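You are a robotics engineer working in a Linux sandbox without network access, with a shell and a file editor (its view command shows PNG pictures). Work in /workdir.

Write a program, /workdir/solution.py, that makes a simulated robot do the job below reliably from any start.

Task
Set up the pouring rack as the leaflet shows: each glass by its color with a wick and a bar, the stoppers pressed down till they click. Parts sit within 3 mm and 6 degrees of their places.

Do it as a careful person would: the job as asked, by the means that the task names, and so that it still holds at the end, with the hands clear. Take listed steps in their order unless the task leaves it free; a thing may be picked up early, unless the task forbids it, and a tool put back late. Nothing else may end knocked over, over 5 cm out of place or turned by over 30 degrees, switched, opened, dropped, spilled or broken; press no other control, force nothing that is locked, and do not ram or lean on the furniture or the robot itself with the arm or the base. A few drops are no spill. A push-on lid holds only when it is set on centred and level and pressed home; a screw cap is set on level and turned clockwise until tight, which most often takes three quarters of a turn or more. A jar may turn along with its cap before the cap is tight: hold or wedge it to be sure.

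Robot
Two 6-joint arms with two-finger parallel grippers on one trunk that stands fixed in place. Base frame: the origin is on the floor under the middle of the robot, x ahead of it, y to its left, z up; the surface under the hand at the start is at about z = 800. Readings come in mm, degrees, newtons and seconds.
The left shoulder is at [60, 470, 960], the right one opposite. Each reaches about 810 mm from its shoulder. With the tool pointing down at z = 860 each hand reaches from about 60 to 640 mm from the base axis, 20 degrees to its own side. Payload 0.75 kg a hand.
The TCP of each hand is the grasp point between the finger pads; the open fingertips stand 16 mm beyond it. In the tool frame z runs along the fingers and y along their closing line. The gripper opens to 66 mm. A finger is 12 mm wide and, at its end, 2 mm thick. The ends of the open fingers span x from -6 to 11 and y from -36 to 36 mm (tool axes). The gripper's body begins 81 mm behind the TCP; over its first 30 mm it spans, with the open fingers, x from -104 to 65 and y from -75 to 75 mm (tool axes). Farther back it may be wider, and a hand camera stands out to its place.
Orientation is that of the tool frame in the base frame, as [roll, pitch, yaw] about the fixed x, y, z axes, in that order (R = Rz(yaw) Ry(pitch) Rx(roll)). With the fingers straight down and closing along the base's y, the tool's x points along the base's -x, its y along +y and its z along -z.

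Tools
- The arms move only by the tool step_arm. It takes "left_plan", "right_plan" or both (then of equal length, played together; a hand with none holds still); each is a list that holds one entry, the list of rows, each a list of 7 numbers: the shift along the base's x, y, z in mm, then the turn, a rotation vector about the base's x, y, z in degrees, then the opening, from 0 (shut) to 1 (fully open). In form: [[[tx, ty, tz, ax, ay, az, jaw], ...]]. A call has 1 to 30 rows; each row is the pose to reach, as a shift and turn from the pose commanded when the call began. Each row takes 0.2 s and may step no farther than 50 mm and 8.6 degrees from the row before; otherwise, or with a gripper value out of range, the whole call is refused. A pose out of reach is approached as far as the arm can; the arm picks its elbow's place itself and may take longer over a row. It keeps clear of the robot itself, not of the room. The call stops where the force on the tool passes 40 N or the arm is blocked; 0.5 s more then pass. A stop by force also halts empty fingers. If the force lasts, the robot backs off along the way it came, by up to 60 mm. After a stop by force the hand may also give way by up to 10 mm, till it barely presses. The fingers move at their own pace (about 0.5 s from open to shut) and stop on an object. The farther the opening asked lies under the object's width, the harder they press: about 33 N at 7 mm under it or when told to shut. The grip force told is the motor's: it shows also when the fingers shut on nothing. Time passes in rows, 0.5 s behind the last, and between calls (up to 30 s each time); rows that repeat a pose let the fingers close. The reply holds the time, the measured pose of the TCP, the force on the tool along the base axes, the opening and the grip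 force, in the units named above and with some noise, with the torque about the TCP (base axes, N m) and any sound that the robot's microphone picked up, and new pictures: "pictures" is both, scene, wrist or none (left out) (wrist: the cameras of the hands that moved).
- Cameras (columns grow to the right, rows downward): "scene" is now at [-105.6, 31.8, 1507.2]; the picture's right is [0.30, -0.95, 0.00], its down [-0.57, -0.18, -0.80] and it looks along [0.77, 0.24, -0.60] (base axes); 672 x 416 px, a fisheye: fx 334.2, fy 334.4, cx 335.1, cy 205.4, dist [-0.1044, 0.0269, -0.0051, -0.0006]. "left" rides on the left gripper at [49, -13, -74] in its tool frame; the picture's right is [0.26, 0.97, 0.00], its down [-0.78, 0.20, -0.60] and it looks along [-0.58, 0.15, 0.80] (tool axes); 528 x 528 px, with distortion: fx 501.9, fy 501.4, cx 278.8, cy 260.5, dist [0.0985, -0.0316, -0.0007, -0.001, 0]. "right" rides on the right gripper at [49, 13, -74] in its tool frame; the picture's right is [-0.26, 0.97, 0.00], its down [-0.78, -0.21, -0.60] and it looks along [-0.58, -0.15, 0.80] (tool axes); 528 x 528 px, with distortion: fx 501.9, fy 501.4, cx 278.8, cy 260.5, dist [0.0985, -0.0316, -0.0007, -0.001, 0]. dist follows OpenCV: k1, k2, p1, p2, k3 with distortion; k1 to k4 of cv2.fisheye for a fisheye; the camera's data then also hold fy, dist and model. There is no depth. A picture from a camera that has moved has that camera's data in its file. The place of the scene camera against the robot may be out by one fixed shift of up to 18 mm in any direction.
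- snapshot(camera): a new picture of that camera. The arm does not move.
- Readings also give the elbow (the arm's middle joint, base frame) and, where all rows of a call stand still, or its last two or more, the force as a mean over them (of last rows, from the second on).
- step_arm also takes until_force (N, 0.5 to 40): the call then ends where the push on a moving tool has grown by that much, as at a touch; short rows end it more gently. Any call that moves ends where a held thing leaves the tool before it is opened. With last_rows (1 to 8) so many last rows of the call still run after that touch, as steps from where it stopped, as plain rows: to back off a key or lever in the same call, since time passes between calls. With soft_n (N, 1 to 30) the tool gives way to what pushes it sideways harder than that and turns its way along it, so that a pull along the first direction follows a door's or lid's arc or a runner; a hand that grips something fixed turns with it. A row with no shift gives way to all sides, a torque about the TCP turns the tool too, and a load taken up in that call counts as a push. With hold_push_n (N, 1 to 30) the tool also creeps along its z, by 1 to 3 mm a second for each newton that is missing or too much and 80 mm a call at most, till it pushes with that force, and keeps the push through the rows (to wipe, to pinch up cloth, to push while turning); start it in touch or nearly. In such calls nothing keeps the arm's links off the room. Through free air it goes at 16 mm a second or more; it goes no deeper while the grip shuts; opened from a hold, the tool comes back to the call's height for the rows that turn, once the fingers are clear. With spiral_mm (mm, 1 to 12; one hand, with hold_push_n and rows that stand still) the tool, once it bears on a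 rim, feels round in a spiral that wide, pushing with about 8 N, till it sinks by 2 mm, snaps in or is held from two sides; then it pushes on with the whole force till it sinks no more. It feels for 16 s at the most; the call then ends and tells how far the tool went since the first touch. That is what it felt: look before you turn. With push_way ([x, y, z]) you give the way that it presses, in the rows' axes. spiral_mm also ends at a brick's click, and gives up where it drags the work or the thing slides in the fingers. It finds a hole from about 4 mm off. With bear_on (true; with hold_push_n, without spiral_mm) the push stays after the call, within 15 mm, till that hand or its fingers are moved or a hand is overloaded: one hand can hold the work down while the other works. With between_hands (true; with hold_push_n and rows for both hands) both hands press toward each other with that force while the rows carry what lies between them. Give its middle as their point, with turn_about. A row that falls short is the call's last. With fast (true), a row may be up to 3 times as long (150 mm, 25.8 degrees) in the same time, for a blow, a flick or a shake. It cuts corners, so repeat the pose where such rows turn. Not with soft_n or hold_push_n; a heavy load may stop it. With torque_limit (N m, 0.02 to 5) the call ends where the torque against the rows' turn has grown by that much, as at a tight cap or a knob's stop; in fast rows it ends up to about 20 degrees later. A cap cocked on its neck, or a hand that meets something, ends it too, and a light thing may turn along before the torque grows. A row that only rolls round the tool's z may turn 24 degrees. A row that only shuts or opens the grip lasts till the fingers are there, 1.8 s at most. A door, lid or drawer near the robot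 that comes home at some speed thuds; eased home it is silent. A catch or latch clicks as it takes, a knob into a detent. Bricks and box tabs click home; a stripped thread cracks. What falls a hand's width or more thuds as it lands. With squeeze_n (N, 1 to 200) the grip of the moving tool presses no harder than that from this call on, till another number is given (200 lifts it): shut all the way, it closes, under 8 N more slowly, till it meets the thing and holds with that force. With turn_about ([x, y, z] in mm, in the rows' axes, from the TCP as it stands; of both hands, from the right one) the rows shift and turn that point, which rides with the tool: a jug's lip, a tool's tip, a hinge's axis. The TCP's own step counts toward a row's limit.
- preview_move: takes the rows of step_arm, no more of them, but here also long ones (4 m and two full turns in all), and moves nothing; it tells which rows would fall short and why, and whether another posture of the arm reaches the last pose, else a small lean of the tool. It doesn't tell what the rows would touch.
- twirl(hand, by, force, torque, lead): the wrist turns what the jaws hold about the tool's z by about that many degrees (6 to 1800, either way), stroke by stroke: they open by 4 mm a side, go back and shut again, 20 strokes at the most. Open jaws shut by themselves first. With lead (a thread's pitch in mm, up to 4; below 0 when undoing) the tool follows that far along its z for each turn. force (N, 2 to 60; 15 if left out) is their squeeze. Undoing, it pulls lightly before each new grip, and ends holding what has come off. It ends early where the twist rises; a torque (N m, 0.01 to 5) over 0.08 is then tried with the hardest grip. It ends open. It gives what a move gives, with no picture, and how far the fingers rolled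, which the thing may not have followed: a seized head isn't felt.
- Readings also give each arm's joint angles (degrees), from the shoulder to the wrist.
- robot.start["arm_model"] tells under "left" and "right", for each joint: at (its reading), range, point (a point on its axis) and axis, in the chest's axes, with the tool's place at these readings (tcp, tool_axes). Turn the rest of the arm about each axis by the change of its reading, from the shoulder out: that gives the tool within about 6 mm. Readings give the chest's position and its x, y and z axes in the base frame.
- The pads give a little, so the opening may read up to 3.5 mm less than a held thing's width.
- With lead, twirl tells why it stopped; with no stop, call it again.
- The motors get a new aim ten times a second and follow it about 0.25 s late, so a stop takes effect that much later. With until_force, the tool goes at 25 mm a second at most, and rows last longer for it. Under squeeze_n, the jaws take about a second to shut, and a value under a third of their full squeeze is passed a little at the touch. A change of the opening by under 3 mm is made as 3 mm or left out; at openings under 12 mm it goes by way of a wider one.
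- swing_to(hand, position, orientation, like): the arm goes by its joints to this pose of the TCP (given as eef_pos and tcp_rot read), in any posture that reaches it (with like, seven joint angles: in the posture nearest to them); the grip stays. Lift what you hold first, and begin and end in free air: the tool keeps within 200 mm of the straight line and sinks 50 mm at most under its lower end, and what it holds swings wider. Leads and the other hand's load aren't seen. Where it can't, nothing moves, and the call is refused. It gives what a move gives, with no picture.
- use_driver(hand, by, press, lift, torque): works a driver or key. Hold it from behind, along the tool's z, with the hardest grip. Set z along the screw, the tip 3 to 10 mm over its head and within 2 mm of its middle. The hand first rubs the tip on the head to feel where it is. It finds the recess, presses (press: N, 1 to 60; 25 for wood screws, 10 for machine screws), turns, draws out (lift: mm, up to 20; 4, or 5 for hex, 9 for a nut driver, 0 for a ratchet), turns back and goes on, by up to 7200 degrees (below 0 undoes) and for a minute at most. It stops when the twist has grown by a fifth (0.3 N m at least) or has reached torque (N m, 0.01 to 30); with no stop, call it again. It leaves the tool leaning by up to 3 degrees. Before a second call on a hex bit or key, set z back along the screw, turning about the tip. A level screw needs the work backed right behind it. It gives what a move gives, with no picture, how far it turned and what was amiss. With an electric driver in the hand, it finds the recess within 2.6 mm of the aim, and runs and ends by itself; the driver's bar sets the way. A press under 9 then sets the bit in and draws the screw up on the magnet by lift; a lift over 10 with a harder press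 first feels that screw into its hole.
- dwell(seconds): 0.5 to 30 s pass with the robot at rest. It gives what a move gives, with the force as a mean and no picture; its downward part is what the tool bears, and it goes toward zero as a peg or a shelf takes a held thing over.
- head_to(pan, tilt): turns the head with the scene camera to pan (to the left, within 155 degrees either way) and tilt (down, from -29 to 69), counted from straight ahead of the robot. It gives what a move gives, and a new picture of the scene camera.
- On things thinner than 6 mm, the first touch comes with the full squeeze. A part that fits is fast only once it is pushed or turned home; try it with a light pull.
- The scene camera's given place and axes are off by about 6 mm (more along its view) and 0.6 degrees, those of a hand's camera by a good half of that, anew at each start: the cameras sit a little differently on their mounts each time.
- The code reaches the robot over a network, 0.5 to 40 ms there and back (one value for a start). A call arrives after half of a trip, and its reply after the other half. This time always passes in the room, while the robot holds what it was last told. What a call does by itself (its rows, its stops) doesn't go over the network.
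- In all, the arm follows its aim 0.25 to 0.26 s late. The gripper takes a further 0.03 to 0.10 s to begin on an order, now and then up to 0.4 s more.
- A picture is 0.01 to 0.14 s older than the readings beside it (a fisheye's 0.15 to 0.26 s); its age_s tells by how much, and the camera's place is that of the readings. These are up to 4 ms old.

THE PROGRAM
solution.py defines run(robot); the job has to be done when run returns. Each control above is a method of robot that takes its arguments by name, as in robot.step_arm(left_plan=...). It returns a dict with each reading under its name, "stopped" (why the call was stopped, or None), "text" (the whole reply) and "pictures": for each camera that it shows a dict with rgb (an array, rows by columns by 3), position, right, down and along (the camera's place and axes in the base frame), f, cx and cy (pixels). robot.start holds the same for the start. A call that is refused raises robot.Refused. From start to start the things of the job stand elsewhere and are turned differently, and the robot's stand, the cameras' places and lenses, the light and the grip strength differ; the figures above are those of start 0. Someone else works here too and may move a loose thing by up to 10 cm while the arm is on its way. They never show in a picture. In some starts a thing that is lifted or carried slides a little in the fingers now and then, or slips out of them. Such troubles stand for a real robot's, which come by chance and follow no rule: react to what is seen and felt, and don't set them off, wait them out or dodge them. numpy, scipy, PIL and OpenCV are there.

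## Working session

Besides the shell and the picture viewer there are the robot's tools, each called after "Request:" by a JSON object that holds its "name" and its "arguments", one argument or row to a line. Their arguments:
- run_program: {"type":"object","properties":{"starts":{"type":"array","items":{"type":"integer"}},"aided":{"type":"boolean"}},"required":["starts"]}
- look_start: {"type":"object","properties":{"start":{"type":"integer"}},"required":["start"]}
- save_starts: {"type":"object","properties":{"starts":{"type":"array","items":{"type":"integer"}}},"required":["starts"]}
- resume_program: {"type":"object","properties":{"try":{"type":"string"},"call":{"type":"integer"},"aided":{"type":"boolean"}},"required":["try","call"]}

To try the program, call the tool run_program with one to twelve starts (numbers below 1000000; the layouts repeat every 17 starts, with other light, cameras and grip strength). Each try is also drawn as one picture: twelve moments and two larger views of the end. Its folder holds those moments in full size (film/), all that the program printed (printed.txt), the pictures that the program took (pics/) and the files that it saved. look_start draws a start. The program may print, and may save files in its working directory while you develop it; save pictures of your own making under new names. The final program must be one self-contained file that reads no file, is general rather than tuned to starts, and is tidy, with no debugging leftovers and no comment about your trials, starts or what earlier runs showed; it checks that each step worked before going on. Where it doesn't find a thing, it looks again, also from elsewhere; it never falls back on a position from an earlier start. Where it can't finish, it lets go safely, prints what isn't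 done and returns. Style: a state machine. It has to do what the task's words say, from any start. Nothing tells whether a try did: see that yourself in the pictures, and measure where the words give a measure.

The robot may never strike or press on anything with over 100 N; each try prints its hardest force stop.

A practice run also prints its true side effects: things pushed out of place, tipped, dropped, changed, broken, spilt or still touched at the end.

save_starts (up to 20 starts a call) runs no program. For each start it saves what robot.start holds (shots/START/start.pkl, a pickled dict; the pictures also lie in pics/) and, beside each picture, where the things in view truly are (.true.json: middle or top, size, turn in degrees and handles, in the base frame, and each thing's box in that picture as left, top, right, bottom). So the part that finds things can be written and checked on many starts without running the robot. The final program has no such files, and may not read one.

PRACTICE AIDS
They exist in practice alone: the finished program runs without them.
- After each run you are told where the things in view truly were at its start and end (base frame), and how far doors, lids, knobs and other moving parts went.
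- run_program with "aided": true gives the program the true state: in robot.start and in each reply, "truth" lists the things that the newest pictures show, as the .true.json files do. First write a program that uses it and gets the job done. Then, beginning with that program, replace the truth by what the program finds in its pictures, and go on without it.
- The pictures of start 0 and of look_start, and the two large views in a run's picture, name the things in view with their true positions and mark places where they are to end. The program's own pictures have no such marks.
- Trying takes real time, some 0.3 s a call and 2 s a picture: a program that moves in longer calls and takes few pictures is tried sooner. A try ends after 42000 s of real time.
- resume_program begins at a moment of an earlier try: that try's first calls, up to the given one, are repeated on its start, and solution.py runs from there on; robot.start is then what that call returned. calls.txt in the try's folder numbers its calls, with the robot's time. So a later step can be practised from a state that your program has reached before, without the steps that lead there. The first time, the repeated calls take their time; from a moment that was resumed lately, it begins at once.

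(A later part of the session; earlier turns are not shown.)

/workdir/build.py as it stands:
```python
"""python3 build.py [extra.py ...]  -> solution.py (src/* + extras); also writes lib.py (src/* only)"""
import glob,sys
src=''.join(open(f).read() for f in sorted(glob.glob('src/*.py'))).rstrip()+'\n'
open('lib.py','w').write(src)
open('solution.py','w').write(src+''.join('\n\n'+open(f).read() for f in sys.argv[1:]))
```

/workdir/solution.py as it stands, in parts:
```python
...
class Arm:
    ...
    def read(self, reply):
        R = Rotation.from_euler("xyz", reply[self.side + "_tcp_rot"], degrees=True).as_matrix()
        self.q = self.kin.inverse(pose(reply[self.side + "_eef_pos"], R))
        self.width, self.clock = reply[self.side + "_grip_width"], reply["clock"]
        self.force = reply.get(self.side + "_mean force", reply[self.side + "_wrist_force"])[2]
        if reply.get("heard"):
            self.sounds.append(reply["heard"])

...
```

```bash
cd /workdir && cat src/70_job.py
```

```text
# ------------------------------------------------------------------------------------- the job

class Job:
    """The state machine. Each state is a method that returns the next one; Trouble leads to `recover`."""

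    PATIENCE, TIME_LIMIT = 30, 4000
    GOOD_SHIFT, GOOD_HEIGHT, GOOD_TURN = 2.3, 3.0, 4.5

    def __init__(self, robot):
        self.robot = robot
        self.arms = [Arm(robot, side) for side in ("left", "right")]
        self.bench, self.steps = Bench(), leaflet_steps()
        self.planner = Planner(self.bench, self.arms)
        self.arm = self.move = self.failed = self.doubted = None
        self.troubles, self.dead_ends, self.surprises, self.inspected = 0, 0, 0, False
        self.suspects, self.amiss = [], set()

    def run(self):
        state = self.overview
        while state:
            try:
                state = state()
            except (Trouble, self.robot.Refused, ValueError, IndexError, cv2.error) as trouble:
                print(f"{state.__name__}: {trouble}")
                self.failed, self.troubles = state, self.troubles + 1
                state = self.recover if self.troubles < self.PATIENCE + 5 and state != self.finish else None
        undone = [str(place) for step in self.steps for place in step if not place.part or place in self.amiss]
        print("Not done: " + ", ".join(undone) if undone else "The rack is set up.")

    # ---- moving and looking

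    def travel(self, T):
        if not (way := self.planner.way(self.arm, T)):
            raise Trouble(f"the {self.arm.side} arm has no free way")
        self.arm.follow(way)

    def use(self, arm):
        """Parks the arm that was at work, unless it goes on."""
        if self.arm and self.arm is not arm:
            self.travel(self.arm.parking)
        self.arm = arm

    def open_wide(self):
        """Opens the fingers all the way, after rising to where there is room for that."""
        arm, heights = self.arm, np.arange(0, 151, 25)
        if arm.opening < FULL_OPENING:
            bodies = [(fingers(round(FULL_OPENING)), np.eye(4), 10)]
            room = np.isfinite(crowding(arm.raised(arm.tool, heights), bodies, self.bench.obstacles()))
            if room.argmax():
                arm.rise(heights[room.argmax()])
            arm.grip(FULL_OPENING)

    def looks_from(self, tools):
        """The views from those of some tool poses that there is a way to."""
        for T in tools:
            if way := self.planner.way(self.arm, T):
                self.arm.follow(way)
                yield self.arm.look()

    def look_at(self, points, around, *but):
        """Two close views of some points, from above the tool pose `around`."""
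        views = list(self.looks_from(self.planner.vantages(self.arm, around, points, self.bench.solids(*but))))
        if len(views) < 2:
            raise Trouble(f"the {self.arm.side} arm has no place to look from")
        return views

    def look_over(self, arm, spots, distance=300):
        """Views of all that stands on some spots."""
        self.use(arm)
        self.open_wide()
        return list(self.looks_from(self.planner.tour(arm, spots[self.bench.in_front(spots)], distance)))

    def look_at_rack(self, count):
        return self.looks_from(map(self.arm.cal.tool, self.planner.rack_views(self.arm, count)))

    def refit(self, part, views, shift, lean, tipping=False):
        """Looks for a part of the rack near where it was last seen, and with `tipping` also as tipped on its foot."""
        kind, T, things = part.kind, part.pose, self.bench.solids(part)
        fit = Fit(kind.shape, T, unsure(kind, T, shift, lean, 4), views, things)
        if tipping:
            tipped = Fit(kind.shape, T, unsure(kind, T, 1, 7, 4, 0 * Z), views, things)
            fit = tipped if tipped.matched > fit.matched + 0.06 else fit
        if fit.matched > 0.45:
            part.pose = fit.pose
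        return fit.matched > 0.45

    def steer(self, point, target, leeway):
        """Brings a point of the held part down on a target, and checks by a look that it is there."""
        arm, move = self.arm, self.move
        self.travel(pose(target + 30 * Z, move.to[:3, :3]) @ pose(-point) @ inv(arm.hold))
        for tries in range(5):
            hold = arm.hold
            arm.close_in(arm.held(point), target, (move.to @ inv(hold))[:3, :3], 18)
            arm.look()
            if norm(untwist(inv(hold) @ arm.hold)) > 7:
                raise Trouble(f"the {arm.part} has slid in the fingers")
            if norm(arm.off(arm.held(point), target)[:2]) < leeway + 0.15 * tries:
                return
        raise Trouble(f"the {arm.part} does not come over its place")

    def left(self):
        """How far the held part still has to sink."""
        return -self.arm.off(self.arm.held(0 * Z), self.move.to[:3, 3])[2]

    def misfit(self, part, T):
        """How a part is off a pose, if by too much."""
        centre = pose(part.shape.centre)
        error = min(untwist(inv(T @ part.kind.turns @ centre) @ part.pose @ centre), key=lambda error: norm(error[3:]))
        shift, height, turn = norm(error[:2]), abs(error[2]), norm(error[3:])
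        if shift > self.GOOD_SHIFT or height > self.GOOD_HEIGHT or turn > self.GOOD_TURN:
            return f"is off by {np.hypot(shift, height):.1f} mm and {turn:.1f} degrees"

    # ---- states

    def overview(self):
        """Finds the rack, the mats and the leaflet with the head's camera."""
        for arm in (*self.arms, None):
            self.use(arm)
        for pan, tilt_ in ((0, 48), (-12, 54), (12, 42)):
            picture = self.robot.head_to(pan=pan, tilt=tilt_)["pictures"]["scene"]
            view = View(picture, camera_pose(picture))
            rack = find_rack(view, (400, -40), 240, range(0, 360, 4))
            view.pose[2, 3] += TABLE - rack.pose[2, 3]
            mats = [find_mat(view, rack.pose[:2, 3] + [0, side * 300]) for side in (1, -1)]
            leaflet = Fit(LEAFLET, shifted(mats[1].pose, [130, 25, 0]), doubt([15, 25, 0.1, 0.1, 1, 4]), [view])
            if min(fit.matched for fit in (rack, *mats, leaflet)) > 0.5:
                self.bench.rack, self.bench.leaflet, *self.bench.mats = (
                    upright([*fit.pose[:2, 3], TABLE], heading(fit.pose[:3, 0])) for fit in (rack, leaflet, *mats))
                return self.calibrate
        raise Trouble("the rack and the mats are not found")

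    def calibrate(self):
        """Each arm learns from pictures of the rack where its tool truly is. They show the dots' colours, too."""
        rack = self.bench.rack
        for arm in reversed(self.arms):
            self.use(arm)
            views = []
            for view in self.look_at_rack(12):
                doubtful = 1 + 4 * (len(arm.cal.sightings) < 3)
                fit = find_rack(view, rack[:2, 3], 15 * doubtful, heading(rack[:3, 0]) + np.arange(-6, 7, 3),
                                TABLE + np.arange(-doubtful, doubtful + 1) * 7, (4, 4, 6, 2, 2, 2))
                if fit.matched > 0.55:
                    arm.cal.add(arm.q, rack, inv(view.pose) @ fit.pose, fit.covariance)
                    view.pose = rack @ inv(fit.pose) @ view.pose
                    views.append(view)
            if len(views) < 7:
                raise Trouble(f"the {arm.side} hand's camera does not show the rack")
        self.bench.dots = {seat: colour(views, apply(rack, ring(np.r_[at, RACK_TOP], 4, 2)[:, :3]), ())
                           for seat, at in DOTS.items()}
        return self.survey

    def survey(self):
        """Looks over both mats for the parts."""
        mats, views = self.bench.mats, []
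        for i, arm in enumerate(self.arms):
            tour = self.look_over(arm, apply(mats[i], np.mgrid[-160:161:40, -220:221:40, 4:5].reshape(3, -1).T))
            mats[i] = Fit(MAT, mats[i], doubt([4, 4, 1, 0.2, 0.2, 1]), tour).pose
            views += tour
        take_stock(self.bench, views, self.bench.loose())
        return self.choose

    def search(self):
        """Looks for missing parts where they were last seen and all over, then again from nearer; or gives them up."""
        bench = self.bench
        areas = [(mat[:3, 3], 280) for mat in bench.mats] + [(bench.rack[:3, 3], 220)]
        kinds = [part.centre for part in bench.lost or bench.parts if part.kind in bench.missing()]
        areas.sort(key=lambda area: norm(area[0] - (kinds[-1] if kinds else bench.mats[1][:3, 3])))
        areas = [(part.centre, 120) for part in bench.lost] + areas
        for distance, (centre, radius) in itertools.product((280, 200), areas):
            grid = np.mgrid[-1:1:11j, -1:1:11j, 0:1].reshape(3, -1).T
            spots = np.r_[centre[:2], TABLE + 4] + radius * grid[norm(grid, axis=1) < 1.1]
            arm = min(self.arms, key=lambda arm: norm(centre - arm.kin.shoulder))
            take_stock(bench, self.look_over(arm, spots, distance), bench.loose(), fallen=distance < 280)
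            if not bench.missing() or self.arm.clock > self.TIME_LIMIT:
                break
        bench.written_off += bench.missing()
        return self.choose

    def audit(self):
        """Finds the rack anew, and counts as lost what is no longer seen in the seat that is in doubt."""
        bench, place, self.doubted = self.bench, self.doubted, None
        self.open_wide()
        views, yaws = list(self.look_at_rack(5)), heading(bench.rack[:3, 0]) + np.arange(-40, 41, 4)
        fits = [Fit(RACK, find_rack(view, bench.rack[:2, 3], 120, yaws).pose, doubt([2, 2, 1, 0.1, 0.1, 1]), views)
                for view in views]
        if fits and (fit := max(fits, key=lambda fit: fit.matched)).matched > 0.45:
            moved = upright([*fit.pose[:2, 3], TABLE], heading(fit.pose[:3, 0])) @ inv(bench.rack)
            bench.rack = moved @ bench.rack
            for part in bench.parts:
                part.pose = moved @ part.pose if part.place else part.pose
        above = []
        while place := place.below:
            above.append(place)
            if place.part and not self.refit(place.part, views, 3, 4, tipping=True):
                bench.lose(place.part)
                while above:
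                    above.pop().vacate()
        return self.choose

    def choose(self):
        """Decides on the next move, in the leaflet's order. What lies amiss on the rack comes first."""
        bench, planner, self.move = self.bench, self.planner, None
        if self.troubles >= self.PATIENCE or self.arm.clock > self.TIME_LIMIT:
            return self.finish
        if self.doubted:
            return self.audit
        if bench.missing():
            return self.search
        bench.lost.clear()
        if self.suspects:
            self.move = self.suspects.pop().move
            return self.verify
        places = next(filter(None, ([place for place in step if not place.part] for step in self.steps)), None)
        if not places:
            return self.finish if self.inspected else self.inspect
        parts = [part for part in bench.loose() if part.kind is places[0].kind]
        for part in sorted(filter(bench.on_rack, bench.loose()), key=lambda part: -part.centre[2]):
            self.move = self.move or (part in parts and planner.next_move([part], places)) or planner.aside(part)
        if parts and not self.move:
            self.move = planner.next_move(parts, places) or planner.clearing(parts, places)
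        if self.move:
            return self.locate
        if parts and planner.daring < planner.MOST_DARING:
            planner.daring += 1
            return self.choose
        self.dead_ends += 1
        for part in parts:
            bench.let_downs.append((part.kind, part.pose))
            bench.lose(part)
        return self.search if parts and self.dead_ends < 4 else self.finish

    def locate(self):
        """Looks closely at the part, and sees whether anything has been moved; if that goes on, at the part alone."""
        move, part = self.move, self.move.part
        self.use(move.arm)
        self.open_wide()
        views = self.look_at(apply(part.pose, part.shape.skin), part.pose @ move.turn @ move.grip.pose, part)
        moved = take_stock(self.bench, views, self.bench.loose() if self.surprises < 3 else [part])
        self.surprises = self.surprises + 1 if moved else 0
        return self.choose if moved else self.pick

    def pick(self):
        """Takes a last look at the part, grips it, lifts it and checks that it is in the fingers."""
        arm, part, grip, things = self.arm, self.move.part, self.move.grip, self.bench.solids(self.move.part)
        T = self.bench.rested(part) @ self.move.turn @ grip.pose
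        arm.grip(grip.opening)
        self.travel(shifted(T, 40 * Z))
        if views := showing([arm.look()], part.shape, part.pose, things, 0.3):
            fit = Fit(part.shape, part.pose, unsure(part.kind, part.pose, 1.5, 1, 2), views, things)
            if fit.matched < 0.3 or norm((fit.pose - part.pose)[:2, 3]) > 4:
                self.bench.lose(part)
                return self.choose
        tips = apply(T, FINGERTIPS)
        for leeway in (1.8, 2.2, 3.5):
            arm.close_in(FINGERTIPS, tips, T[:3, :3], 18)
            if arm.push > arm.TOUCH:
                raise Trouble(f"the fingers touch something on their way to the {part}")
            if norm(arm.off(FINGERTIPS, tips)) < leeway:
                break
        else:
            raise Trouble(f"the fingers do not get to the {part}")
        arm.grip(0)
        if arm.width < 1:
            self.bench.let_downs.append((part.kind, part.pose))
        if not grip.fits(arm.width):
            raise Trouble(f"the fingers shut to {arm.width} mm on the {part}")
        arm.part, part.held = part, True
        arm.hold = arm.taken = inv(grip.pose @ twist(untwist(inv(T) @ arm.tool) * [1, 0, 1, 0, 1, 0]))
        arm.sounds.clear()
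        if self.move.place and self.move.place.pinned:
            return self.slide
        arm.rise(50 if self.bench.on_rack(part) else 35)
        arm.look()
        return self.carry

    def carry(self):
        """Takes the part to above its place, and measures that anew by the rack or by the seat's glass."""
        arm, move, bench = self.arm, self.move, self.bench
        kind, place = arm.part.kind, move.place
        if (T := self.planner.like_turn(move, move.to)) is None:
            return self.put_down
        move.to = T
        if not place:
            return self.insert
        around, self.doubted = shifted(T @ inv(arm.hold), kind.start * Z), place
        if place.below:
            glass = place.under(GLASS).part
            points = ring(RIM * Z, 25, 8)[:, :3]
            if kind is not WICK:
                points = np.vstack([points, np.outer(np.arange(RIM + 5, GLASS_FLOOR + WICK_LENGTH), Z)])
            views = self.look_at(apply(glass.pose, points), around, glass, place.under(WICK).part)
            if not self.refit(glass, views, 1.5, 0.3):
                raise Trouble(f"the {glass} is not seen in the rack")
            move.to[:3, 3] = apply(glass.pose, (place.local[2, 3] - RACK_FLOOR) * Z)
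        else:
            points = ring((RACK_TOP - RACK_FLOOR) * Z, 25 if place.seat else 6, 2)[:, :3]
            views = self.look_at(apply(T, points), around, RACK)
            fit = Fit(RACK, bench.rack, doubt([2, 2, 1, 0.1, 0.1, 0.5]), views, bench.solids(RACK))
            if fit.matched < 0.45:
                raise Trouble("the rack is not seen")
            move.to[:3, 3] = (fit.pose @ place.local)[:3, 3]
        if kind.mouth is not None and not self.refit(place.under(WICK).part, views, 1, 1.5):
            raise Trouble(f"the {place.under(WICK)} is not seen")
        self.doubted = None
        return self.probe if kind is MARKER else self.insert if kind.mouth is None else self.thread

    def thread(self):
        """Sets the hole of a bar or a stopper on the wick's tip."""
        arm, move, kind = self.arm, self.move, self.arm.part.kind
        tip = apply(move.place.under(WICK).part.pose, WICK_LENGTH * Z)
        self.steer(kind.mouth, tip + 2 * Z, kind.leeway)
        arm.lower(arm.held(kind.mouth), tip - 9 * Z)
        if arm.off(arm.held(kind.mouth), tip)[2] < 5:
            raise Trouble(f"the {arm.part} does not go on the wick")
        return self.slide

    def slide(self):
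        """Slides the part down the wick; a bar again, if it does not come to lie centred."""
        arm, to, kind = self.arm, self.move.to, self.arm.part.kind
        for _ in range(3):
            arm.close_in(arm.held(0 * Z), to[:3, 3] + kind.entry * Z, (to @ inv(arm.hold))[:3, :3], 15)
            arm.lower(arm.held(0 * Z), to[:3, 3] + 1.2 * Z)
            if kind is STOPPER or norm(arm.off(arm.held(0 * Z), to[:3, 3])[:2]) < 1.4:
                break
        return self.seat

    def insert(self):
        """Brings the part to just above where it engages, and lowers it from there."""
        kind, move = self.arm.part.kind, self.move
        entry, leeway = (kind.entry, kind.leeway) if move.place else (4, 4)
        self.steer(0 * Z, move.to[:3, 3] + entry * Z, leeway)
        self.arm.lower(self.arm.held(0 * Z), move.to[:3, 3])
        return self.seat

    def probe(self):
        """Tries the marker's foot on its hole till it goes in, and then keeps its head over the hole.

        It swings in the fingers too easily to be slid over the rack. Later tries go a little to either side.
        """
        arm, floor = self.arm, self.move.to[:3, 3]
        for aside in (0, 0, 0, 1.2, -1.2, 0, 2.2, -2.2):
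            aim = floor + aside * unit(np.cross(arm.tool[:3, 1], Z))
            self.steer(0 * Z, aim + MARKER.entry * Z, MARKER.leeway)
            arm.lower(arm.held(0 * Z), aim + 8 * Z, step=3.2)
            arm.lower(arm.held(MARKER_HEAD), floor + MARKER_HEAD, step=3.2)
            if self.left() < 6.5:
                return self.seat
        raise Trouble("the marker does not go into its hole")

    def seat(self):
        """Presses a stopper till it clicks. Other parts have to be down; a glass that catches feels for its seat."""
        arm, move, kind = self.arm, self.move, self.arm.part.kind
        if move.place and kind is STOPPER:
            arm.press(33, lambda: "snap" in arm.sounds)
            arm.let_up()
            if "snap" not in arm.sounds:
                raise Trouble("the stopper does not click")
            return self.release
        arm.press(3 if kind is WICK else 4, lambda: self.left() < 2)
        if self.left() > 2.5 and move.place and kind is GLASS:
            arm.feel_in(3 + move.attempts)
        arm.let_up()
        if self.left() > 2.5:
            arm.look()
        if self.left() > (3.5 if move.place and kind in (GLASS, BAR) else 6.5):
            if not move.place:
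                self.bench.uneven.append(move.to[:3, 3])
            raise Trouble(f"the {arm.part} stops {self.left():.0f} mm above its place")
        return self.release

    def release(self):
        """Lets the part go and draws the fingers back."""
        arm, move = self.arm, self.move
        self.inspected, self.planner.daring = False, 0
        arm.part_with()
        if move.place:
            move.place.fill(move)
        arm.grip(move.grip.opening)
        arm.rise(45)
        return self.verify if move.place else self.choose

    def verify(self):
        """Checks that the part stays in its place, and that a bar is on its wick. Else it is to be set anew.

        A stopper that has clicked is fast on its wick; the bar under it is then only lifted and centred.
        """
        move, part, place = self.move, self.move.part, self.move.place
        self.amiss.add(place)
        self.use(move.arm)
        self.open_wide()
        views = self.look_at(apply(move.to, part.shape.skin), move.to @ move.grip.pose, part)
        part.pose = move.to
        seen = self.refit(part, views, 2, 3, tipping=True)
        wick = place.below.part if part.kind is BAR and not place.pinned else None
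        fault = self.misfit(part, move.to) if seen else "is not seen in its place"
        if wick and not fault and not (self.refit(wick, views, 1, 2) and norm((inv(wick.pose) @ part.pose)[:2, 3]) < 3):
            fault = "is not on its wick"
        if not fault or part.kind is STOPPER and seen:
            self.amiss.discard(place)
            return self.choose
        if part.kind is STOPPER or place.pinned:
            print(f"verify: the {place} {fault}")
            move.turn, move.attempts = np.eye(4), move.attempts + 1
            cost = self.planner.rate(move.arm, part, part.pose, move.grip.pose[None], move.grip)[0, 0]
            return self.pick if seen and move.attempts < 5 and np.isfinite(cost) else self.choose
        if not seen:
            self.bench.lose(part)
        place.vacate()
        self.doubted = place if wick else None
        raise Trouble(f"the {place} {fault}")

    def inspect(self):
        """Looks over the finished rack, as a later step may have pushed a bar or the marker."""
        bench, self.inspected = self.bench, True
        self.open_wide()
        views = list(self.look_at_rack(4))
        for view in views:
            fit = Fit(RACK, bench.rack, doubt([2, 2, 2, 0.5, 0.5, 0.5]), [view], bench.solids(RACK))
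            view.pose = bench.rack @ inv(fit.pose) @ view.pose
        for place in itertools.chain(*self.steps):
            if place.kind in (BAR, MARKER):
                seen = self.refit(place.part, views, 3, 3, tipping=True)
                if not seen or self.misfit(place.part, bench.rack @ place.local):
                    self.suspects.append(place)
        return self.choose

    def put_down(self):
        """Finds a free spot for the part in the hand, so that it can be gripped anew."""
        arm, move = self.arm, self.move
        arm.part.pose = arm.tool @ arm.hold
        for T in self.planner.relays(arm.part):
            if (T := self.planner.like_turn(move, T)) is not None:
                move.to, move.place = T, None
                return self.insert
        return self.let_go

    def let_go(self):
        """Lowers the part over the roomiest free spot till it touches, however it is held, and opens the fingers."""
        arm, part = self.arm, self.arm.part
        spots, room = self.bench.free_spots(part)
        spot = spots[np.argmax(np.minimum(room, 90) - abs(norm(spots - arm.kin.shoulder, axis=1) - 450) / 3)]
        R = about(Z, heading(spot - arm.kin.shoulder) - arm.q[0]) @ arm.tool[:3, :3]
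        lowest = min(apply(arm.hold, part.shape.skin), key=lambda point: (R @ point)[2])
        self.travel(pose(spot + 40 * Z - R @ lowest, R))
        arm.close_in(lowest, spot + 12 * Z, R, 18)
        arm.lower(lowest, spot - 6 * Z)
        self.bench.lose(arm.part_with())
        arm.grip(FULL_OPENING)
        arm.rise(45)
        return self.choose

    def recover(self):
        """Backs off, sees whether the part is still in the hand, and decides how to go on."""
        arm, move = self.arm, self.move
        if arm and arm.part and (arm.part.kind is STOPPER and "snap" in arm.sounds or move.place and move.place.pinned):
            return self.release
        if arm and arm.part and not move.grip.fits(arm.width):
            self.bench.lose(arm.part_with())
        if arm:
            if move and not arm.part and arm.opening < move.grip.opening:
                arm.grip(move.grip.opening)
            arm.rise(45)
        if arm and arm.part:
            move.attempts += 2 if self.doubted and move.place else 1
            if move.attempts > 6 or self.troubles >= self.PATIENCE:
                return self.let_go
            if move.attempts < 4 and (move.place or self.failed != self.seat):
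                arm.look()
                return self.carry
            self.planner.setbacks[move.place, arm, move.grip] += 3
            return self.put_down
        if self.failed == self.release and move.place:
            return self.verify
        if not self.bench.parts:
            return self.overview if self.troubles < 3 else self.finish
        if move:
            self.planner.setbacks[move.part, arm, move.grip] += 3
            if move.part in self.bench.loose() and self.bench.phantom(move.part.kind, move.part.pose):
                self.bench.lose(move.part)
        return self.choose

    def finish(self):
        """Takes the hands clear."""
        self.use(None)


def run(robot):
    Job(robot).run()
```

```bash
cd /workdir && cat src/55_find.py src/50_bench.py
```

```text
# ------------------------------------------------------------------------------- finding things

def find_rack(view, centre, reach, yaws, levels=(TABLE,), spread=(4, 4, 8, 0.1, 0.1, 3)):
    guess = scan(view, RACK, levels, centre, reach, yaws, step=3)[0][1]
    return Fit(RACK, guess, doubt(spread), [view])


def find_mat(view, centre):
    """The mat near a point: roughly by its green, then by its edges."""
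    ground = np.moveaxis(np.mgrid[-280:281:5, -340:341:5, 0:1], 0, -1)[:, :, 0] + [*centre, TABLE]
    red, green, _ = np.moveaxis(view.shade(view.project(ground)), -1, 0)
    share = cv2.blur(np.clip(green - red, -0.1, 0.1), (64, 41))[20:-20, 32:-32]
    centre = ground[20:-20, 32:-32][np.unravel_index(share.argmax(), share.shape)]
    guesses = [scan(view, MAT, [TABLE], centre + aside * Y, 21, range(-20, 21, 2), step=3)[0] for aside in (-42, 0, 42)]
    return Fit(MAT, max(guesses, key=lambda guess: guess[0])[1], doubt([4, 4, 0.1, 0.1, 0.1, 2]), [view])


def unsure(kind, T, shift, lean, turn, pivot=None):
    """The covariance of a resting part that may be off by a shift, and lean or be turned about a point of it."""
    frame = pose(kind.shape.centre if pivot is None else pivot, T[:3, :3].T)
    return doubt([shift, shift, min(shift, 3), lean, lean, 0 if kind.round and tilt(T) < 10 else turn], frame)


def side_up(kind, T, views, things):
    """The pose; that of a bar, which looks much alike from all sides, rolled about its length as it matches best."""
    if kind is not BAR:
        return T
    centre = pose(BAR.shape.centre)
    rolls = T @ centre @ pose(R=about(X, np.arange(0, 360, 90))) @ inv(centre)
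    fits = [Fit(BAR.shape, roll, unsure(BAR, roll, 3, 5, 5), views, things) for roll in rolls]
    return rolls[np.argmax([fit.matched * fit.explained() for fit in fits])]


def showing(views, shape, T, things, share=0.5):
    """The views that show such a share of a shape, and not from so low that a mat's edge may hide it."""
    return [view for view in views if unit(view.pose[:3, 3] - T[:3, 3])[2] > 0.25
            and view.shows(view.pose, apply(T, shape.skin[::3]), things).mean() > share]


def colour(views, points, things):
    colours = np.vstack([view.colours(points, things) for view in views])
    return np.median(colours, 0) if len(colours) else np.full(3, np.nan)


def streak(views, T, things):
    """The share of a wick at T that differs from what is on either side of it."""
    ridge = np.concatenate([view.ridge(apply(T, WICK.swatch), 4, things) for view in views])
    return ridge.sum() / (len(ridge) + 3)


def hints(bench, views, kind, rests):
    """Poses, best first, at which the views may show a part of this kind on the table, a mat or the rack."""
    found, height = [], TABLE + MAT_THICKNESS
    for view, rest in itertools.product(views, rests):
        eye, axis = view.pose[:3, 3], view.pose[:3, 2]
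        centre = eye + axis * (height + 25 - eye[2]) / min(axis[2], -0.5)
        for score, T in scan(view, kind.shape, [height], centre, 180, kind.yaws(rest), rest, count=8):
            sight = apply(T, kind.shape.centre) - eye
            for level in set(bench.level(ring(T[:3, 3], 8, 5)[:, :3])):
                at = shifted(T, sight * (level - height) / sight[2])
                if kind is WICK:
                    found.append((score + streak([view], at, ()), at))
                elif not kind.tint or kind.tint(*colour([view], apply(at, kind.swatch), ())):
                    found.append((score, at))
    return [T for _, T in sorted(found, key=lambda hint: -hint[0])]


def strays(bench, views, kind):
    """Poses of lost parts: where they were and, for those that stood above the rack, near there at the same height."""
    poses = [part.pose for part in bench.lost if part.kind is kind]
    return poses + [T for was in poses if was[2, 3] > TABLE + RACK_TOP + 20 and tilt(was) < 15 for view in views[:4]
                    for _, T in scan(view, kind.shape, [was[2, 3]], was[:2, 3], 30, kind.yaws(np.eye(4)))]


def merit(bench, kind, fit, things):
    """How well a fit shows such a part.

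    A wick has to show as a streak. A bar has to be pale and to show its ends, the more so on its side,
    as any two lines match its length. A stopper has to be red all over, and not sunk in what it rests
    on. The marker's edges are faint, but its stick is redder than its plate.
    """
    if not fit.matched or kind is GLASS:
        return fit.matched
    if kind is WICK:
        return fit.matched - max(0.6 - streak(fit.views, fit.pose, things), 0)
    swatch = apply(fit.pose, kind.swatch)
    if kind is BAR:
        ends = fit.share(lambda edges: abs(edges[:, 3]) < 0.9) + 0.1 * (abs(fit.pose[2, 1]) < 0.7)
        return min(fit.matched, ends) + (0.08 if kind.tint(*colour(fit.views, swatch, things)) else -0.3)
    if kind is MARKER:
        stick = apply(fit.pose, np.outer(np.arange(12, 46, 3), Z))
        wood, plate = (colour(fit.views, points, things) + 5 for points in (stick, swatch))
        return fit.matched + 0.12 - 0.25 * (wood[0] / wood[2] < 1.1 * plate[0] / plate[2])
    colours = np.vstack([view.colours(swatch, things) for view in fit.views])
    sunk = bench.level(fit.pose[None, :3, 3])[0] - apply(fit.pose, kind.shape.skin)[:, 2].min()
    red = kind.tint(*colours.T).sum() / (len(colours) + 1)
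    return fit.matched + red - 0.85 - 0.03 * np.clip(sunk - 1.5, 0, 3) - 0.08 * (tilt(fit.pose) > 135)


def best_fit(bench, kind, T, views, things):
    """The best match near a pose and its merit, allowing for parts that lean and a stopper that rests in any way."""
    def best(guesses):
        fits = [Fit(kind.shape, guess, prior, views, things) for guess, prior in guesses]
        return max(fits, key=lambda fit: merit(bench, kind, fit, things))

    T = side_up(kind, T, views, things)
    guesses = [(T, unsure(kind, T, 3, 5, 5))]
    if kind is GLASS:
        guesses.append((T, unsure(kind, T, 3, 12, 5, RIM * Z)))
    if kind is WICK and bench.on_rack(Part(kind, T)):
        guesses.append((T, unsure(kind, T, 3, 12, 5, 0 * Z)))
    fit = best(guesses)
    for tilts, lean in (((0, 90, 180), 3), ((0, 90, 180), 3), ((35, 65, 120, 148), 9)) * (kind is STOPPER):
        sure = merit(bench, kind, fit, things)
        if lean > 3 and not 0.45 < sure < 0.85:
            break
        turned = [pose(apply(fit.pose, kind.shape.centre), about(Z, yaw) @ about(Y, angle)) @ pose(-kind.shape.centre)
                  for angle in tilts for yaw in range(0, 360, 45 if angle % 180 else 360)]
        other = best((guess, unsure(kind, guess, 3, lean, 15)) for guess in turned)
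        fit = other if merit(bench, kind, other, things) > sure + 0.05 * (lean > 3) else fit
    fit = Fit(kind.shape, fit.pose, unsure(kind, fit.pose, 1.5, 3, 5), views, things)
    return fit.pose, merit(bench, kind, fit, things) * (len(showing(views, kind.shape, fit.pose, things)) > 1)


def discover(bench, views, kind, rests):
    """Adds to the bench the missing parts of a kind that the views show: clear ones, then the best of the rest."""
    tried, doubtful = [], []

    def vacant(T, overlap):
        centre = apply(T, kind.shape.centre)
        return bench.in_front(centre[None])[0] and all(
            kind.shape.gap(inv(where) @ T[None], shape, 5)[0] > -overlap
            and norm(apply(where, shape.centre) - centre) > 13
            for shape, where in bench.solids() if not (kind is BAR and shape is WICK.shape))

    def accept(T):
        if bench.missing()[kind] and vacant(T, 3.5) and not bench.phantom(kind, T):
            part = Part(kind, T)
            part.colour = colour(views, apply(T, kind.swatch), bench.solids()) if kind is GLASS else None
            bench.parts.append(part)

    for T in strays(bench, views, kind) + hints(bench, views, kind, rests):
        if not bench.missing()[kind] or len(tried) > 40:
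            break
        if any(norm((T - other)[:3, 3]) < 7 and T[:3, 2] @ other[:3, 2] > 0.9 for other in tried):
            continue
        if vacant(T, 6) and len(seen := showing(views, kind.shape, T, bench.solids())) > 1:
            tried.append(T)
            T, sure = best_fit(bench, kind, T, seen, bench.solids())
            if sure > 0.76:
                accept(T)
            elif sure > 0.62:
                doubtful.append((sure, T))
    for _, T in sorted(doubtful, key=lambda pair: -pair[0]):
        accept(T)


def take_stock(bench, views, parts, fallen=False):
    """Brings some loose parts up to date with the views, and looks for missing ones; tells whether any had moved.

    Stoppers may always have fallen over, other parts once they are lost or if `fallen` says so.
    """
    moved = False
    for part in parts:
        things, before = bench.solids(part), part.pose
        if seen := showing(views, part.shape, before, things, 0.7):
            T = side_up(part.kind, before, seen, things)
            fit = Fit(part.shape, T, unsure(part.kind, T, 3, 3, 4), seen, things)
            if fit.worst < 0.3 or fit.matched < 0.5 and len(seen) > 1 and part.kind is not MARKER:
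                bench.lose(part)
                moved = True
            elif len(seen) > 1:
                part.pose = fit.pose
                moved |= norm(apply(fit.pose - before, part.shape.centre)) > 6 or tilt(inv(before) @ T) > 45
    for kind in bench.missing():
        discover(bench, views, kind, kind.rests[:1])
    for kind in bench.missing():
        if fallen or kind is STOPPER or any(part.kind is kind for part in bench.lost):
            discover(bench, views, kind, kind.rests[1:])
    taken = [part.seat for part in bench.parts if part.kind is GLASS]
    if glasses := [part for part in bench.parts if part.kind is GLASS and not part.seat]:
        seats = [seat for seat in SEATS if seat not in taken]
        hues, dots = (np.diff(np.log(np.array(colours) + 10)) for colours in
                      ([glass.colour for glass in glasses], [bench.dots[seat] for seat in seats]))
        for i, j in zip(*linear_sum_assignment(norm(hues[:, None] - dots, axis=-1) ** 2)):
            glasses[i].seat = seats[j]
    return moved


# ------------------------------------------------------------------------------------- the bench

class Part:
    """A part where it was last seen, the seat that it is meant for and the place that it fills, if any."""

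    def __init__(self, kind, T):
        self.kind, self.shape, self.pose = kind, kind.shape, T
        self.colour = self.seat = self.place = None
        self.held = False

    @property
    def centre(self):
        return apply(self.pose, self.shape.centre)

    def __str__(self):
        return f"{self.seat + ' ' if self.seat else ''}{self.kind.name}"


class Place:
    """Where a part belongs, in the rack's frame, and the place that it rests on."""

    def __init__(self, kind, seat, height, below=None):
        self.kind, self.seat, self.below = kind, seat, below
        self.local = upright([*SEATS.get(seat, (0, 0)), RACK_FLOOR + height], 90)
        self.part = self.move = self.above = None
        if below:
            below.above = self

    @property
    def pinned(self):
        """Whether it is a bar's, and the stopper above has clicked."""
        return self.kind is BAR and self.above.part

    def fill(self, move):
        self.part, self.move, move.part.place = move.part, move, self

    def vacate(self):
        if self.part:
            self.part.place, self.part = None, None

    def under(self, kind):
        """The place of that kind in its seat, at or below it."""
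        return self if self.kind is kind else self.below.under(kind)

    def __str__(self):
        return f"{self.kind.name} of the {self.seat} seat" if self.seat else self.kind.name


def leaflet_steps():
    """The places that each of the leaflet's steps fills."""
    steps, below = [], {}
    for kind, height in ((GLASS, 0), (WICK, GLASS_FLOOR), (BAR, RIM - BAR_FEET),
                         (STOPPER, RIM - BAR_FEET + BAR_HEIGHT)):
        below = {seat: Place(kind, seat, height, below.get(seat)) for seat in SEATS}
        steps.append(list(below.values()))
    return steps + [[Place(MARKER, None, 0)]]


class Bench:
    """What is known to stand on the table."""

    def __init__(self):
        self.rack = self.leaflet = None
        self.mats, self.parts, self.lost, self.let_downs, self.uneven = [], [], [], [], []
        self.dots, self.written_off = {}, Counter()

    def missing(self):
        """How many parts of each kind are still to be found."""
        known = Counter(part.kind for part in self.parts)
        return Counter({kind: kind.count for kind in KINDS}) - known - self.written_off

    def loose(self):
        return [part for part in self.parts if not part.place and not part.held]

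    def lose(self, part):
        self.parts.remove(part)
        self.lost.append(part)

    def phantom(self, kind, T):
        """Whether such a part has twice seemed to be there and was not to be had."""
        return sum(other is kind and norm((where - T)[:3, 3]) < 15 for other, where in self.let_downs) > 1

    def in_front(self, points):
        """Which points lie over the table, and not beside or behind the leaflet."""
        beyond = BACKGROUND.distance(apply(inv(self.leaflet), points)) < -5
        corner = np.mean(self.mats, 0)[0, 3] - 135, self.mats[1][1, 3] - 260
        return ~beyond & (points[:, :2] > corner).all(1)

    def on_rack(self, part):
        return self.level(apply(part.pose, part.shape.skin)).max() == TABLE + RACK_TOP

    def solids(self, *but):
        """The shapes, with poses, that may hide something."""
        things = [(part.shape, part.pose) for part in self.parts if part not in but and not part.held]
        if self.rack is not None and RACK not in but:
            things.append((RACK, self.rack))
        return things + [(HOLDER, mat @ HOLDER_ON_MAT) for mat in self.mats[1:]]

    def obstacles(self, *but):
        things = [(UNSEEN if self.missing() else TABLETOP, pose(TABLE * Z)), *self.solids(*but)]
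        things += [(BERTH, part.pose) for part in self.loose()
                   if part.kind is MARKER and part not in but and tilt(part.pose) < 10]
        return things + [(MAT, mat) for mat in self.mats] + [(BACKGROUND, self.leaflet)] * (self.leaflet is not None)

    def level(self, points):
        """The height of the table, mat or rack under some points."""
        points = points * [1, 1, 0] + (TABLE + 4) * Z
        slabs = [(RACK, self.rack, RACK_TOP), *((MAT, mat, MAT_THICKNESS) for mat in self.mats)]
        return TABLE + np.max([top * (shape.distance(apply(inv(T), points)) < 0) for shape, T, top in slabs], 0)

    def rested(self, part):
        """The pose to grip a part at: not sunk in what it rests on, and if it lies and is round, with y level."""
        skin, lying = apply(part.pose, part.shape.skin), part.kind.round and 10 < tilt(part.pose) < 170
        sunk = np.clip((self.level(skin) - skin[:, 2]).max() - 0.6, 0, 4) * (not self.on_rack(part))
        return shifted(part.pose, sunk * Z) @ upright(np.zeros(3), heading(part.pose[2, :2]) * lying)

    def free_spots(self, part):
        """Flat spots on and between the mats, and the room round each."""
        corners = np.vstack([apply(mat, MAT.solids[0].corners) for mat in self.mats])
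        spots = np.mgrid[200:650:10, -700:700:10, TABLE + 4:TABLE + 5].reshape(3, -1).T
        spots = spots[Hull(corners + (corners - corners.mean(0)) * [0, 0, 9]).distance(spots) < -22]
        spots[:, 2] = self.level(spots)
        radius = norm(part.shape.skin[:, :2], axis=1).max()
        rim = about(Z, np.arange(0, 360, 30))[..., 0] * (radius + 8)
        spots = spots[(self.level((spots[:, None] + rim).reshape(-1, 3)).reshape(-1, 12) == spots[:, 2:]).all(1)]
        room = np.min([shape.distance(apply(inv(T), spots + 10 * Z)) for shape, T in self.solids(part)], 0) - radius
        free = (room > 14) & (spots[:, 2] < TABLE + RACK_TOP)
        for spot in self.uneven:
            free &= norm(spots - spot, axis=1) > 45
        return spots[free], room[free]


def crowding(tools, bodies, things):
    """How close some shapes on the tool come to the things at each tool pose; infinite where it is too close.

    Each body is a shape, its pose in the tool frame and the least gap that it needs.
    """
    costs, poses = np.zeros(tools.shape[:-2]).ravel(), tools.reshape(-1, 4, 4)
    for (shape, T, least), (other, where) in itertools.product(bodies, things):
        left = np.flatnonzero(np.isfinite(costs))
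        room = (shape.gap(inv(where) @ poses[left] @ T, other, least + 15) - least) / 3.5
        costs[left] += np.where(room < 0, np.inf, 2 * np.exp(-abs(room)) - 2 * np.exp(-15 / 3.5))
    return costs.reshape(tools.shape[:-2])
```

```bash
cd /workdir && export OMP_NUM_THREADS=1 OPENBLAS_NUM_THREADS=1 && python3 build.py rec.py dev.py && python3 -c "import ast;ast.parse(open('solution.py').read())" && wc -l solution.py && nproc && free -g | head -2
```

```text
2034 solution.py
1
               total        used        free      shared  buff/cache   available
Mem:               3           0           3           0           0           3
```

Request:
{"name": "run_program", "arguments": {
  "starts": [89,92,95],
  "aided": true
}}

```text
start 89: the program ran to its end; ended at 1509 s after 943 calls; force stops 0; side effects: none; picture: runs/038_start89/film.png
truly, at the start (base frame, mm): pouring rack middle [430.0, -130.0, 814.0], turned -90.0 degrees; pink votive glass middle [491.0, 39.0, 841.0], turned -77.0 degrees; votive wick middle [357.0, 277.0, 857.0], turned -87.0 degrees; wick bar middle [474.0, -272.0, 811.0], turned -52.0 degrees; teal votive glass middle [502.0, 310.0, 841.0], turned 89.0 degrees; votive wick middle [361.0, 199.0, 857.0], turned -87.0 degrees; wick bar middle [475.0, -355.0, 814.0], turned 0.0 degrees; yellow votive glass middle [459.0, 126.0, 841.0], turned -87.0 degrees; votive wick middle [364.0, 121.0, 857.0], turned -87.0 degrees; wick bar middle [511.0, -424.0, 814.0], turned 137.0 degrees; purple votive glass middle [451.0, 220.0, 841.0], turned -106.0 degrees; votive wick middle [368.0, 43.0, 857.0], turned -87.0 degrees; wick bar middle [475.0, -475.0, 814.0], turned 0.0 degrees; scent marker middle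 [389.0, -431.0, 857.0], turned -38.0 degrees; wick stopper middle [360.0, -244.0, 807.0], turned -159.0 degrees; wick stopper middle [337.0, -482.0, 815.0], turned 115.0 degrees
truly, at the end (base frame, mm): pouring rack middle [430.0, -130.0, 814.0], turned -90.0 degrees; pink votive glass middle [477.0, -83.0, 849.0], turned -107.0 degrees; wick bar middle [477.0, -82.0, 882.0], turned -90.0 degrees; teal votive glass middle [478.0, -178.0, 849.0], turned 119.0 degrees; votive wick middle [381.0, -178.0, 871.0], turned 142.0 degrees; wick bar middle [382.0, -82.0, 882.0], turned -89.0 degrees; yellow votive glass middle [382.0, -82.0, 849.0], turned -59.0 degrees; wick bar middle [381.0, -178.0, 882.0], turned 90.0 degrees; purple votive glass middle [381.0, -178.0, 849.0], turned -91.0 degrees; wick bar middle [479.0, -177.0, 882.0], turned -90.0 degrees; scent marker middle [431.0, -130.0, 866.0], turned -90.0 degrees; bar board middle [430.0, -420.0, 810.0], turned -90.0 degrees; glass board middle [412.0, 162.0, 804.0], turned -87.0 degrees
The rack is set up.
calls 944 cpu 129 MB 197

start 92: the program ran to its end; ended at 1604 s after 1000 calls; force stops 0; side effects: none; picture: runs/038_start92/film.png
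truly, at the start (base frame, mm): pouring rack middle [435.0, -130.0, 814.0], turned -91.0 degrees; pink votive glass middle [519.0, 66.0, 841.0], turned 165.0 degrees; votive wick middle [357.0, 313.0, 857.0], turned -84.0 degrees; wick bar middle [475.0, -295.0, 814.0], turned 0.0 degrees; teal votive glass middle [436.0, 326.0, 841.0], turned 56.0 degrees; votive wick middle [366.0, 235.0, 857.0], turned -84.0 degrees; wick bar middle [475.0, -355.0, 814.0], turned 0.0 degrees; yellow votive glass middle [456.0, 147.0, 841.0], turned 170.0 degrees; votive wick middle [375.0, 158.0, 857.0], turned -84.0 degrees; wick bar middle [457.0, -440.0, 814.0], turned 73.0 degrees; purple votive glass middle [460.0, 246.0, 841.0], turned -84.0 degrees; votive wick middle [383.0, 80.0, 857.0], turned -84.0 degrees; wick bar middle [533.0, -515.0, 811.0], turned -77.0 degrees; scent marker middle [414.0, -549.0, 857.0], turned -127.0 degrees; wick stopper middle [399.0, -361.0, 815.0], turned 57.0 degrees; bar board middle [430.0, -420.0, 810.0], turned -90.0 degrees
truly, at the end (base frame, mm): pouring rack middle [435.0, -130.0, 814.0], turned -91.0 degrees; pink votive glass middle [483.0, -84.0, 849.0], turned 122.0 degrees; votive wick middle [385.0, -178.0, 871.0], turned -180.0 degrees; wick bar middle [385.0, -178.0, 882.0], turned -92.0 degrees; teal votive glass middle [482.0, -179.0, 849.0], turned -139.0 degrees; votive wick middle [389.0, -81.0, 871.0], turned 154.0 degrees; wick bar middle [481.0, -178.0, 882.0], turned 89.0 degrees; yellow votive glass middle [389.0, -82.0, 849.0], turned -147.0 degrees; wick bar middle [389.0, -82.0, 882.0], turned -91.0 degrees; purple votive glass middle [385.0, -178.0, 849.0], turned -163.0 degrees; wick bar middle [483.0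, -84.0, 882.0], turned 89.0 degrees; scent marker middle [435.0, -130.0, 866.0], turned 89.0 degrees; bar board middle [429.0, -420.0, 810.0], turned -90.0 degrees; glass board middle [420.0, 202.0, 804.0], turned -84.0 degrees
verify: the wick of the yellow seat is off by 5.4 mm and 5.9 degrees
The rack is set up.
calls 1001 cpu 190 MB 197

start 95: the program ran to its end; ended at 1541 s after 938 calls; force stops 0; side effects: none; picture: runs/038_start95/film.png
truly, at the start (base frame, mm): pouring rack middle [434.0, -18.0, 814.0], turned -86.0 degrees; pink votive glass middle [433.0, 167.0, 841.0], turned -102.0 degrees; votive wick middle [375.0, 412.0, 857.0], turned -94.0 degrees; wick bar middle [515.0, -202.0, 814.0], turned -125.0 degrees; teal votive glass middle [516.0, 414.0, 841.0], turned -154.0 degrees; votive wick middle [369.0, 335.0, 857.0], turned -94.0 degrees; wick bar middle [475.0, -255.0, 814.0], turned 0.0 degrees; yellow votive glass middle [489.0, 258.0, 841.0], turned -12.0 degrees; votive wick middle [363.0, 257.0, 857.0], turned -94.0 degrees; wick bar middle [475.0, -315.0, 814.0], turned 0.0 degrees; purple votive glass middle [464.0, 328.0, 841.0], turned -94.0 degrees; votive wick middle [358.0, 179.0, 857.0], turned -94.0 degrees; wick bar middle [511.0, -365.0, 814.0], turned -31.0 degrees; scent marker middle [446.0, -185.0, 857.0], turned -96.0 degrees; wick stopper middle [358.0, -148.0, 807.0], turned 90.0 degrees; wick stopper middle [391.0, -245.0, 815.0], turned 42.0 degrees
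truly, at the end (base frame, mm): pouring rack middle [434.0, -18.0, 814.0], turned -86.0 degrees; pink votive glass middle [390.0, -68.0, 849.0], turned 7.0 degrees; wick bar middle [479.0, 33.0, 882.0], turned 94.0 degrees; teal votive glass middle [485.0, -63.0, 849.0], turned -179.0 degrees; wick bar middle [390.0, -69.0, 882.0], turned -86.0 degrees; yellow votive glass middle [479.0, 34.0, 849.0], turned 8.0 degrees; wick bar middle [484.0, -63.0, 882.0], turned 94.0 degrees; purple votive glass middle [383.0, 28.0, 849.0], turned 165.0 degrees; votive wick middle [479.0, 33.0, 871.0], turned -30.0 degrees; wick bar middle [383.0, 29.0, 882.0], turned 94.0 degrees; scent marker middle [436.0, -19.0, 866.0], turned -86.0 degrees; bar board middle [430.0, -320.0, 810.0], turned -90.0 degrees; glass board middle [416.0, 292.0, 804.0], turned -94.0 degrees
The rack is set up.
calls 939 cpu 140 MB 183
```

View /workdir/runs/038_start95/film.png

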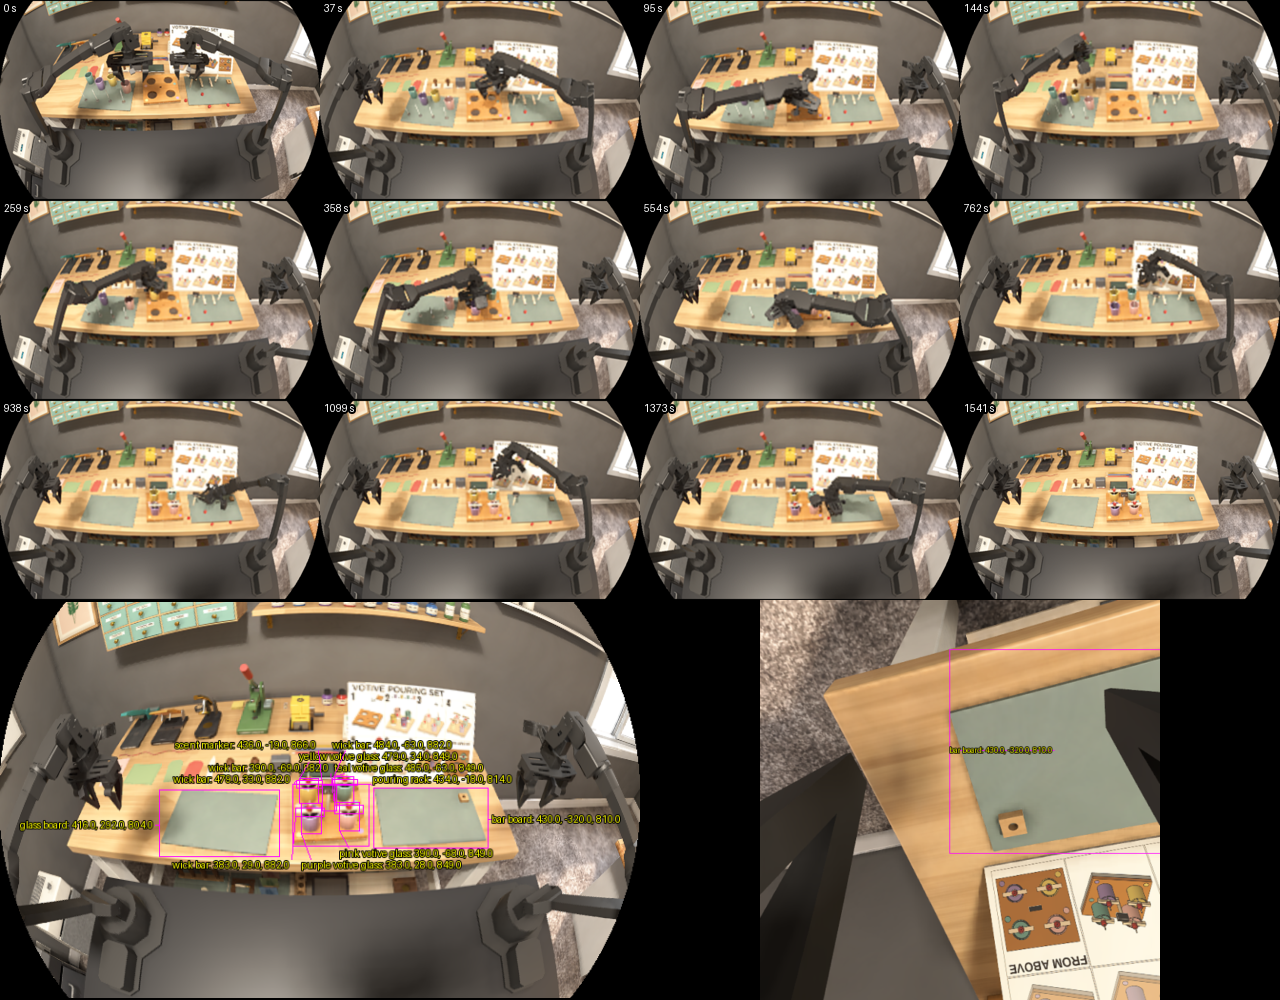

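```bash
cd /workdir/tmp && export OMP_NUM_THREADS=1 OPENBLAS_NUM_THREADS=1 && python3 fe.py ../runs/038_* 2>&1 | tail -20; cat fe.py | head -40; cat ../runs/038_start92/printed.txt
```

```text
89  g:1.4,1.0,0.0,0.0 w:1.0,0.0,1.0,1.0 b:0.0/0.0,1.4/1.4,1.0/1.0,1.0/0.0 s:1.0/1.0,0.0/0.0,1.0/1.0,1.0/0.0 m:1.0
92  g:1.4,1.4,1.4,0.2 w:2.2,1.2,1.2,1.4 b:1.4/0.0,1.4/0.0,1.4/1.4,1.4/0.0 s:2.2/1.0,1.2/1.0,1.2/1.0,1.4/0.0 m:0.0
95  g:0.9,0.5,1.5,1.3 w:0.5,1.3,2.5,0.6 b:1.3/1.0,0.6/1.0,2.5/1.0,0.5/1.0 s:1.3/1.0,2.5/1.0,0.5/1.0,0.6/1.0 m:2.2
{'glass': [1.09, 0.0], 'wick': [1.32, 0.87], 'bar': [1.31, 0.87], 'stopper': [1.32, 0.87], 'marker': [1.41, 0.0]}
"""fe.py RUNS: last true lateral errors against the rack (and the glass)"""
from st import *
tot={}
for run in sys.argv[1:]:
    L=load(run); last={}; rack=None
    for n,kw,r,t in L:
        for x in r.get('truth',[]):
            if x['name']=='pouring rack': rack=x
        if rack is None: continue
        T=upright(rack['centre'],rack['yaw'])
        for x in r.get('truth',[]):
            k=x['name'].split()[-1]
            if k not in KIND: continue
            p=apply(inv(T),np.array([x['centre']]))[0]; s=tuple(np.sign(p[:2])*48*(k!='marker'))
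            if norm(p[:2]-s)<12: last[k,s]=(p[:2]-s,p[2]+14,x['tilt'],wrap(x['yaw']-rack['yaw'],180))
    out=run[-2:]+' '
    for k in ('glass','wick','bar','stopper','marker'):
        e=[(norm(v[0]),norm(v[0]-last.get(('glass',s),v)[0]),v) for (kk,s),v in last.items() if kk==k]
        tot.setdefault(k,[]).extend(x[:2] for x in e)
        out+=f' {k[0]}:'+','.join('%.1f'%a+('/%.1f'%b if k in('bar','stopper') else '')+(f'y{v[3]:.0f}' if k in('bar','marker') and abs(v[3])>2 else '')+(f't{v[2]}' if v[2]>2 else '') for a,b,v in e)
    print(out)
print({k:np.sqrt(np.mean(np.square(v),0)).round(2).tolist() for k,v in tot.items() if v})
verify: the wick of the yellow seat is off by 5.4 mm and 5.9 degrees
The rack is set up.
calls 1001 cpu 190 MB 197
```

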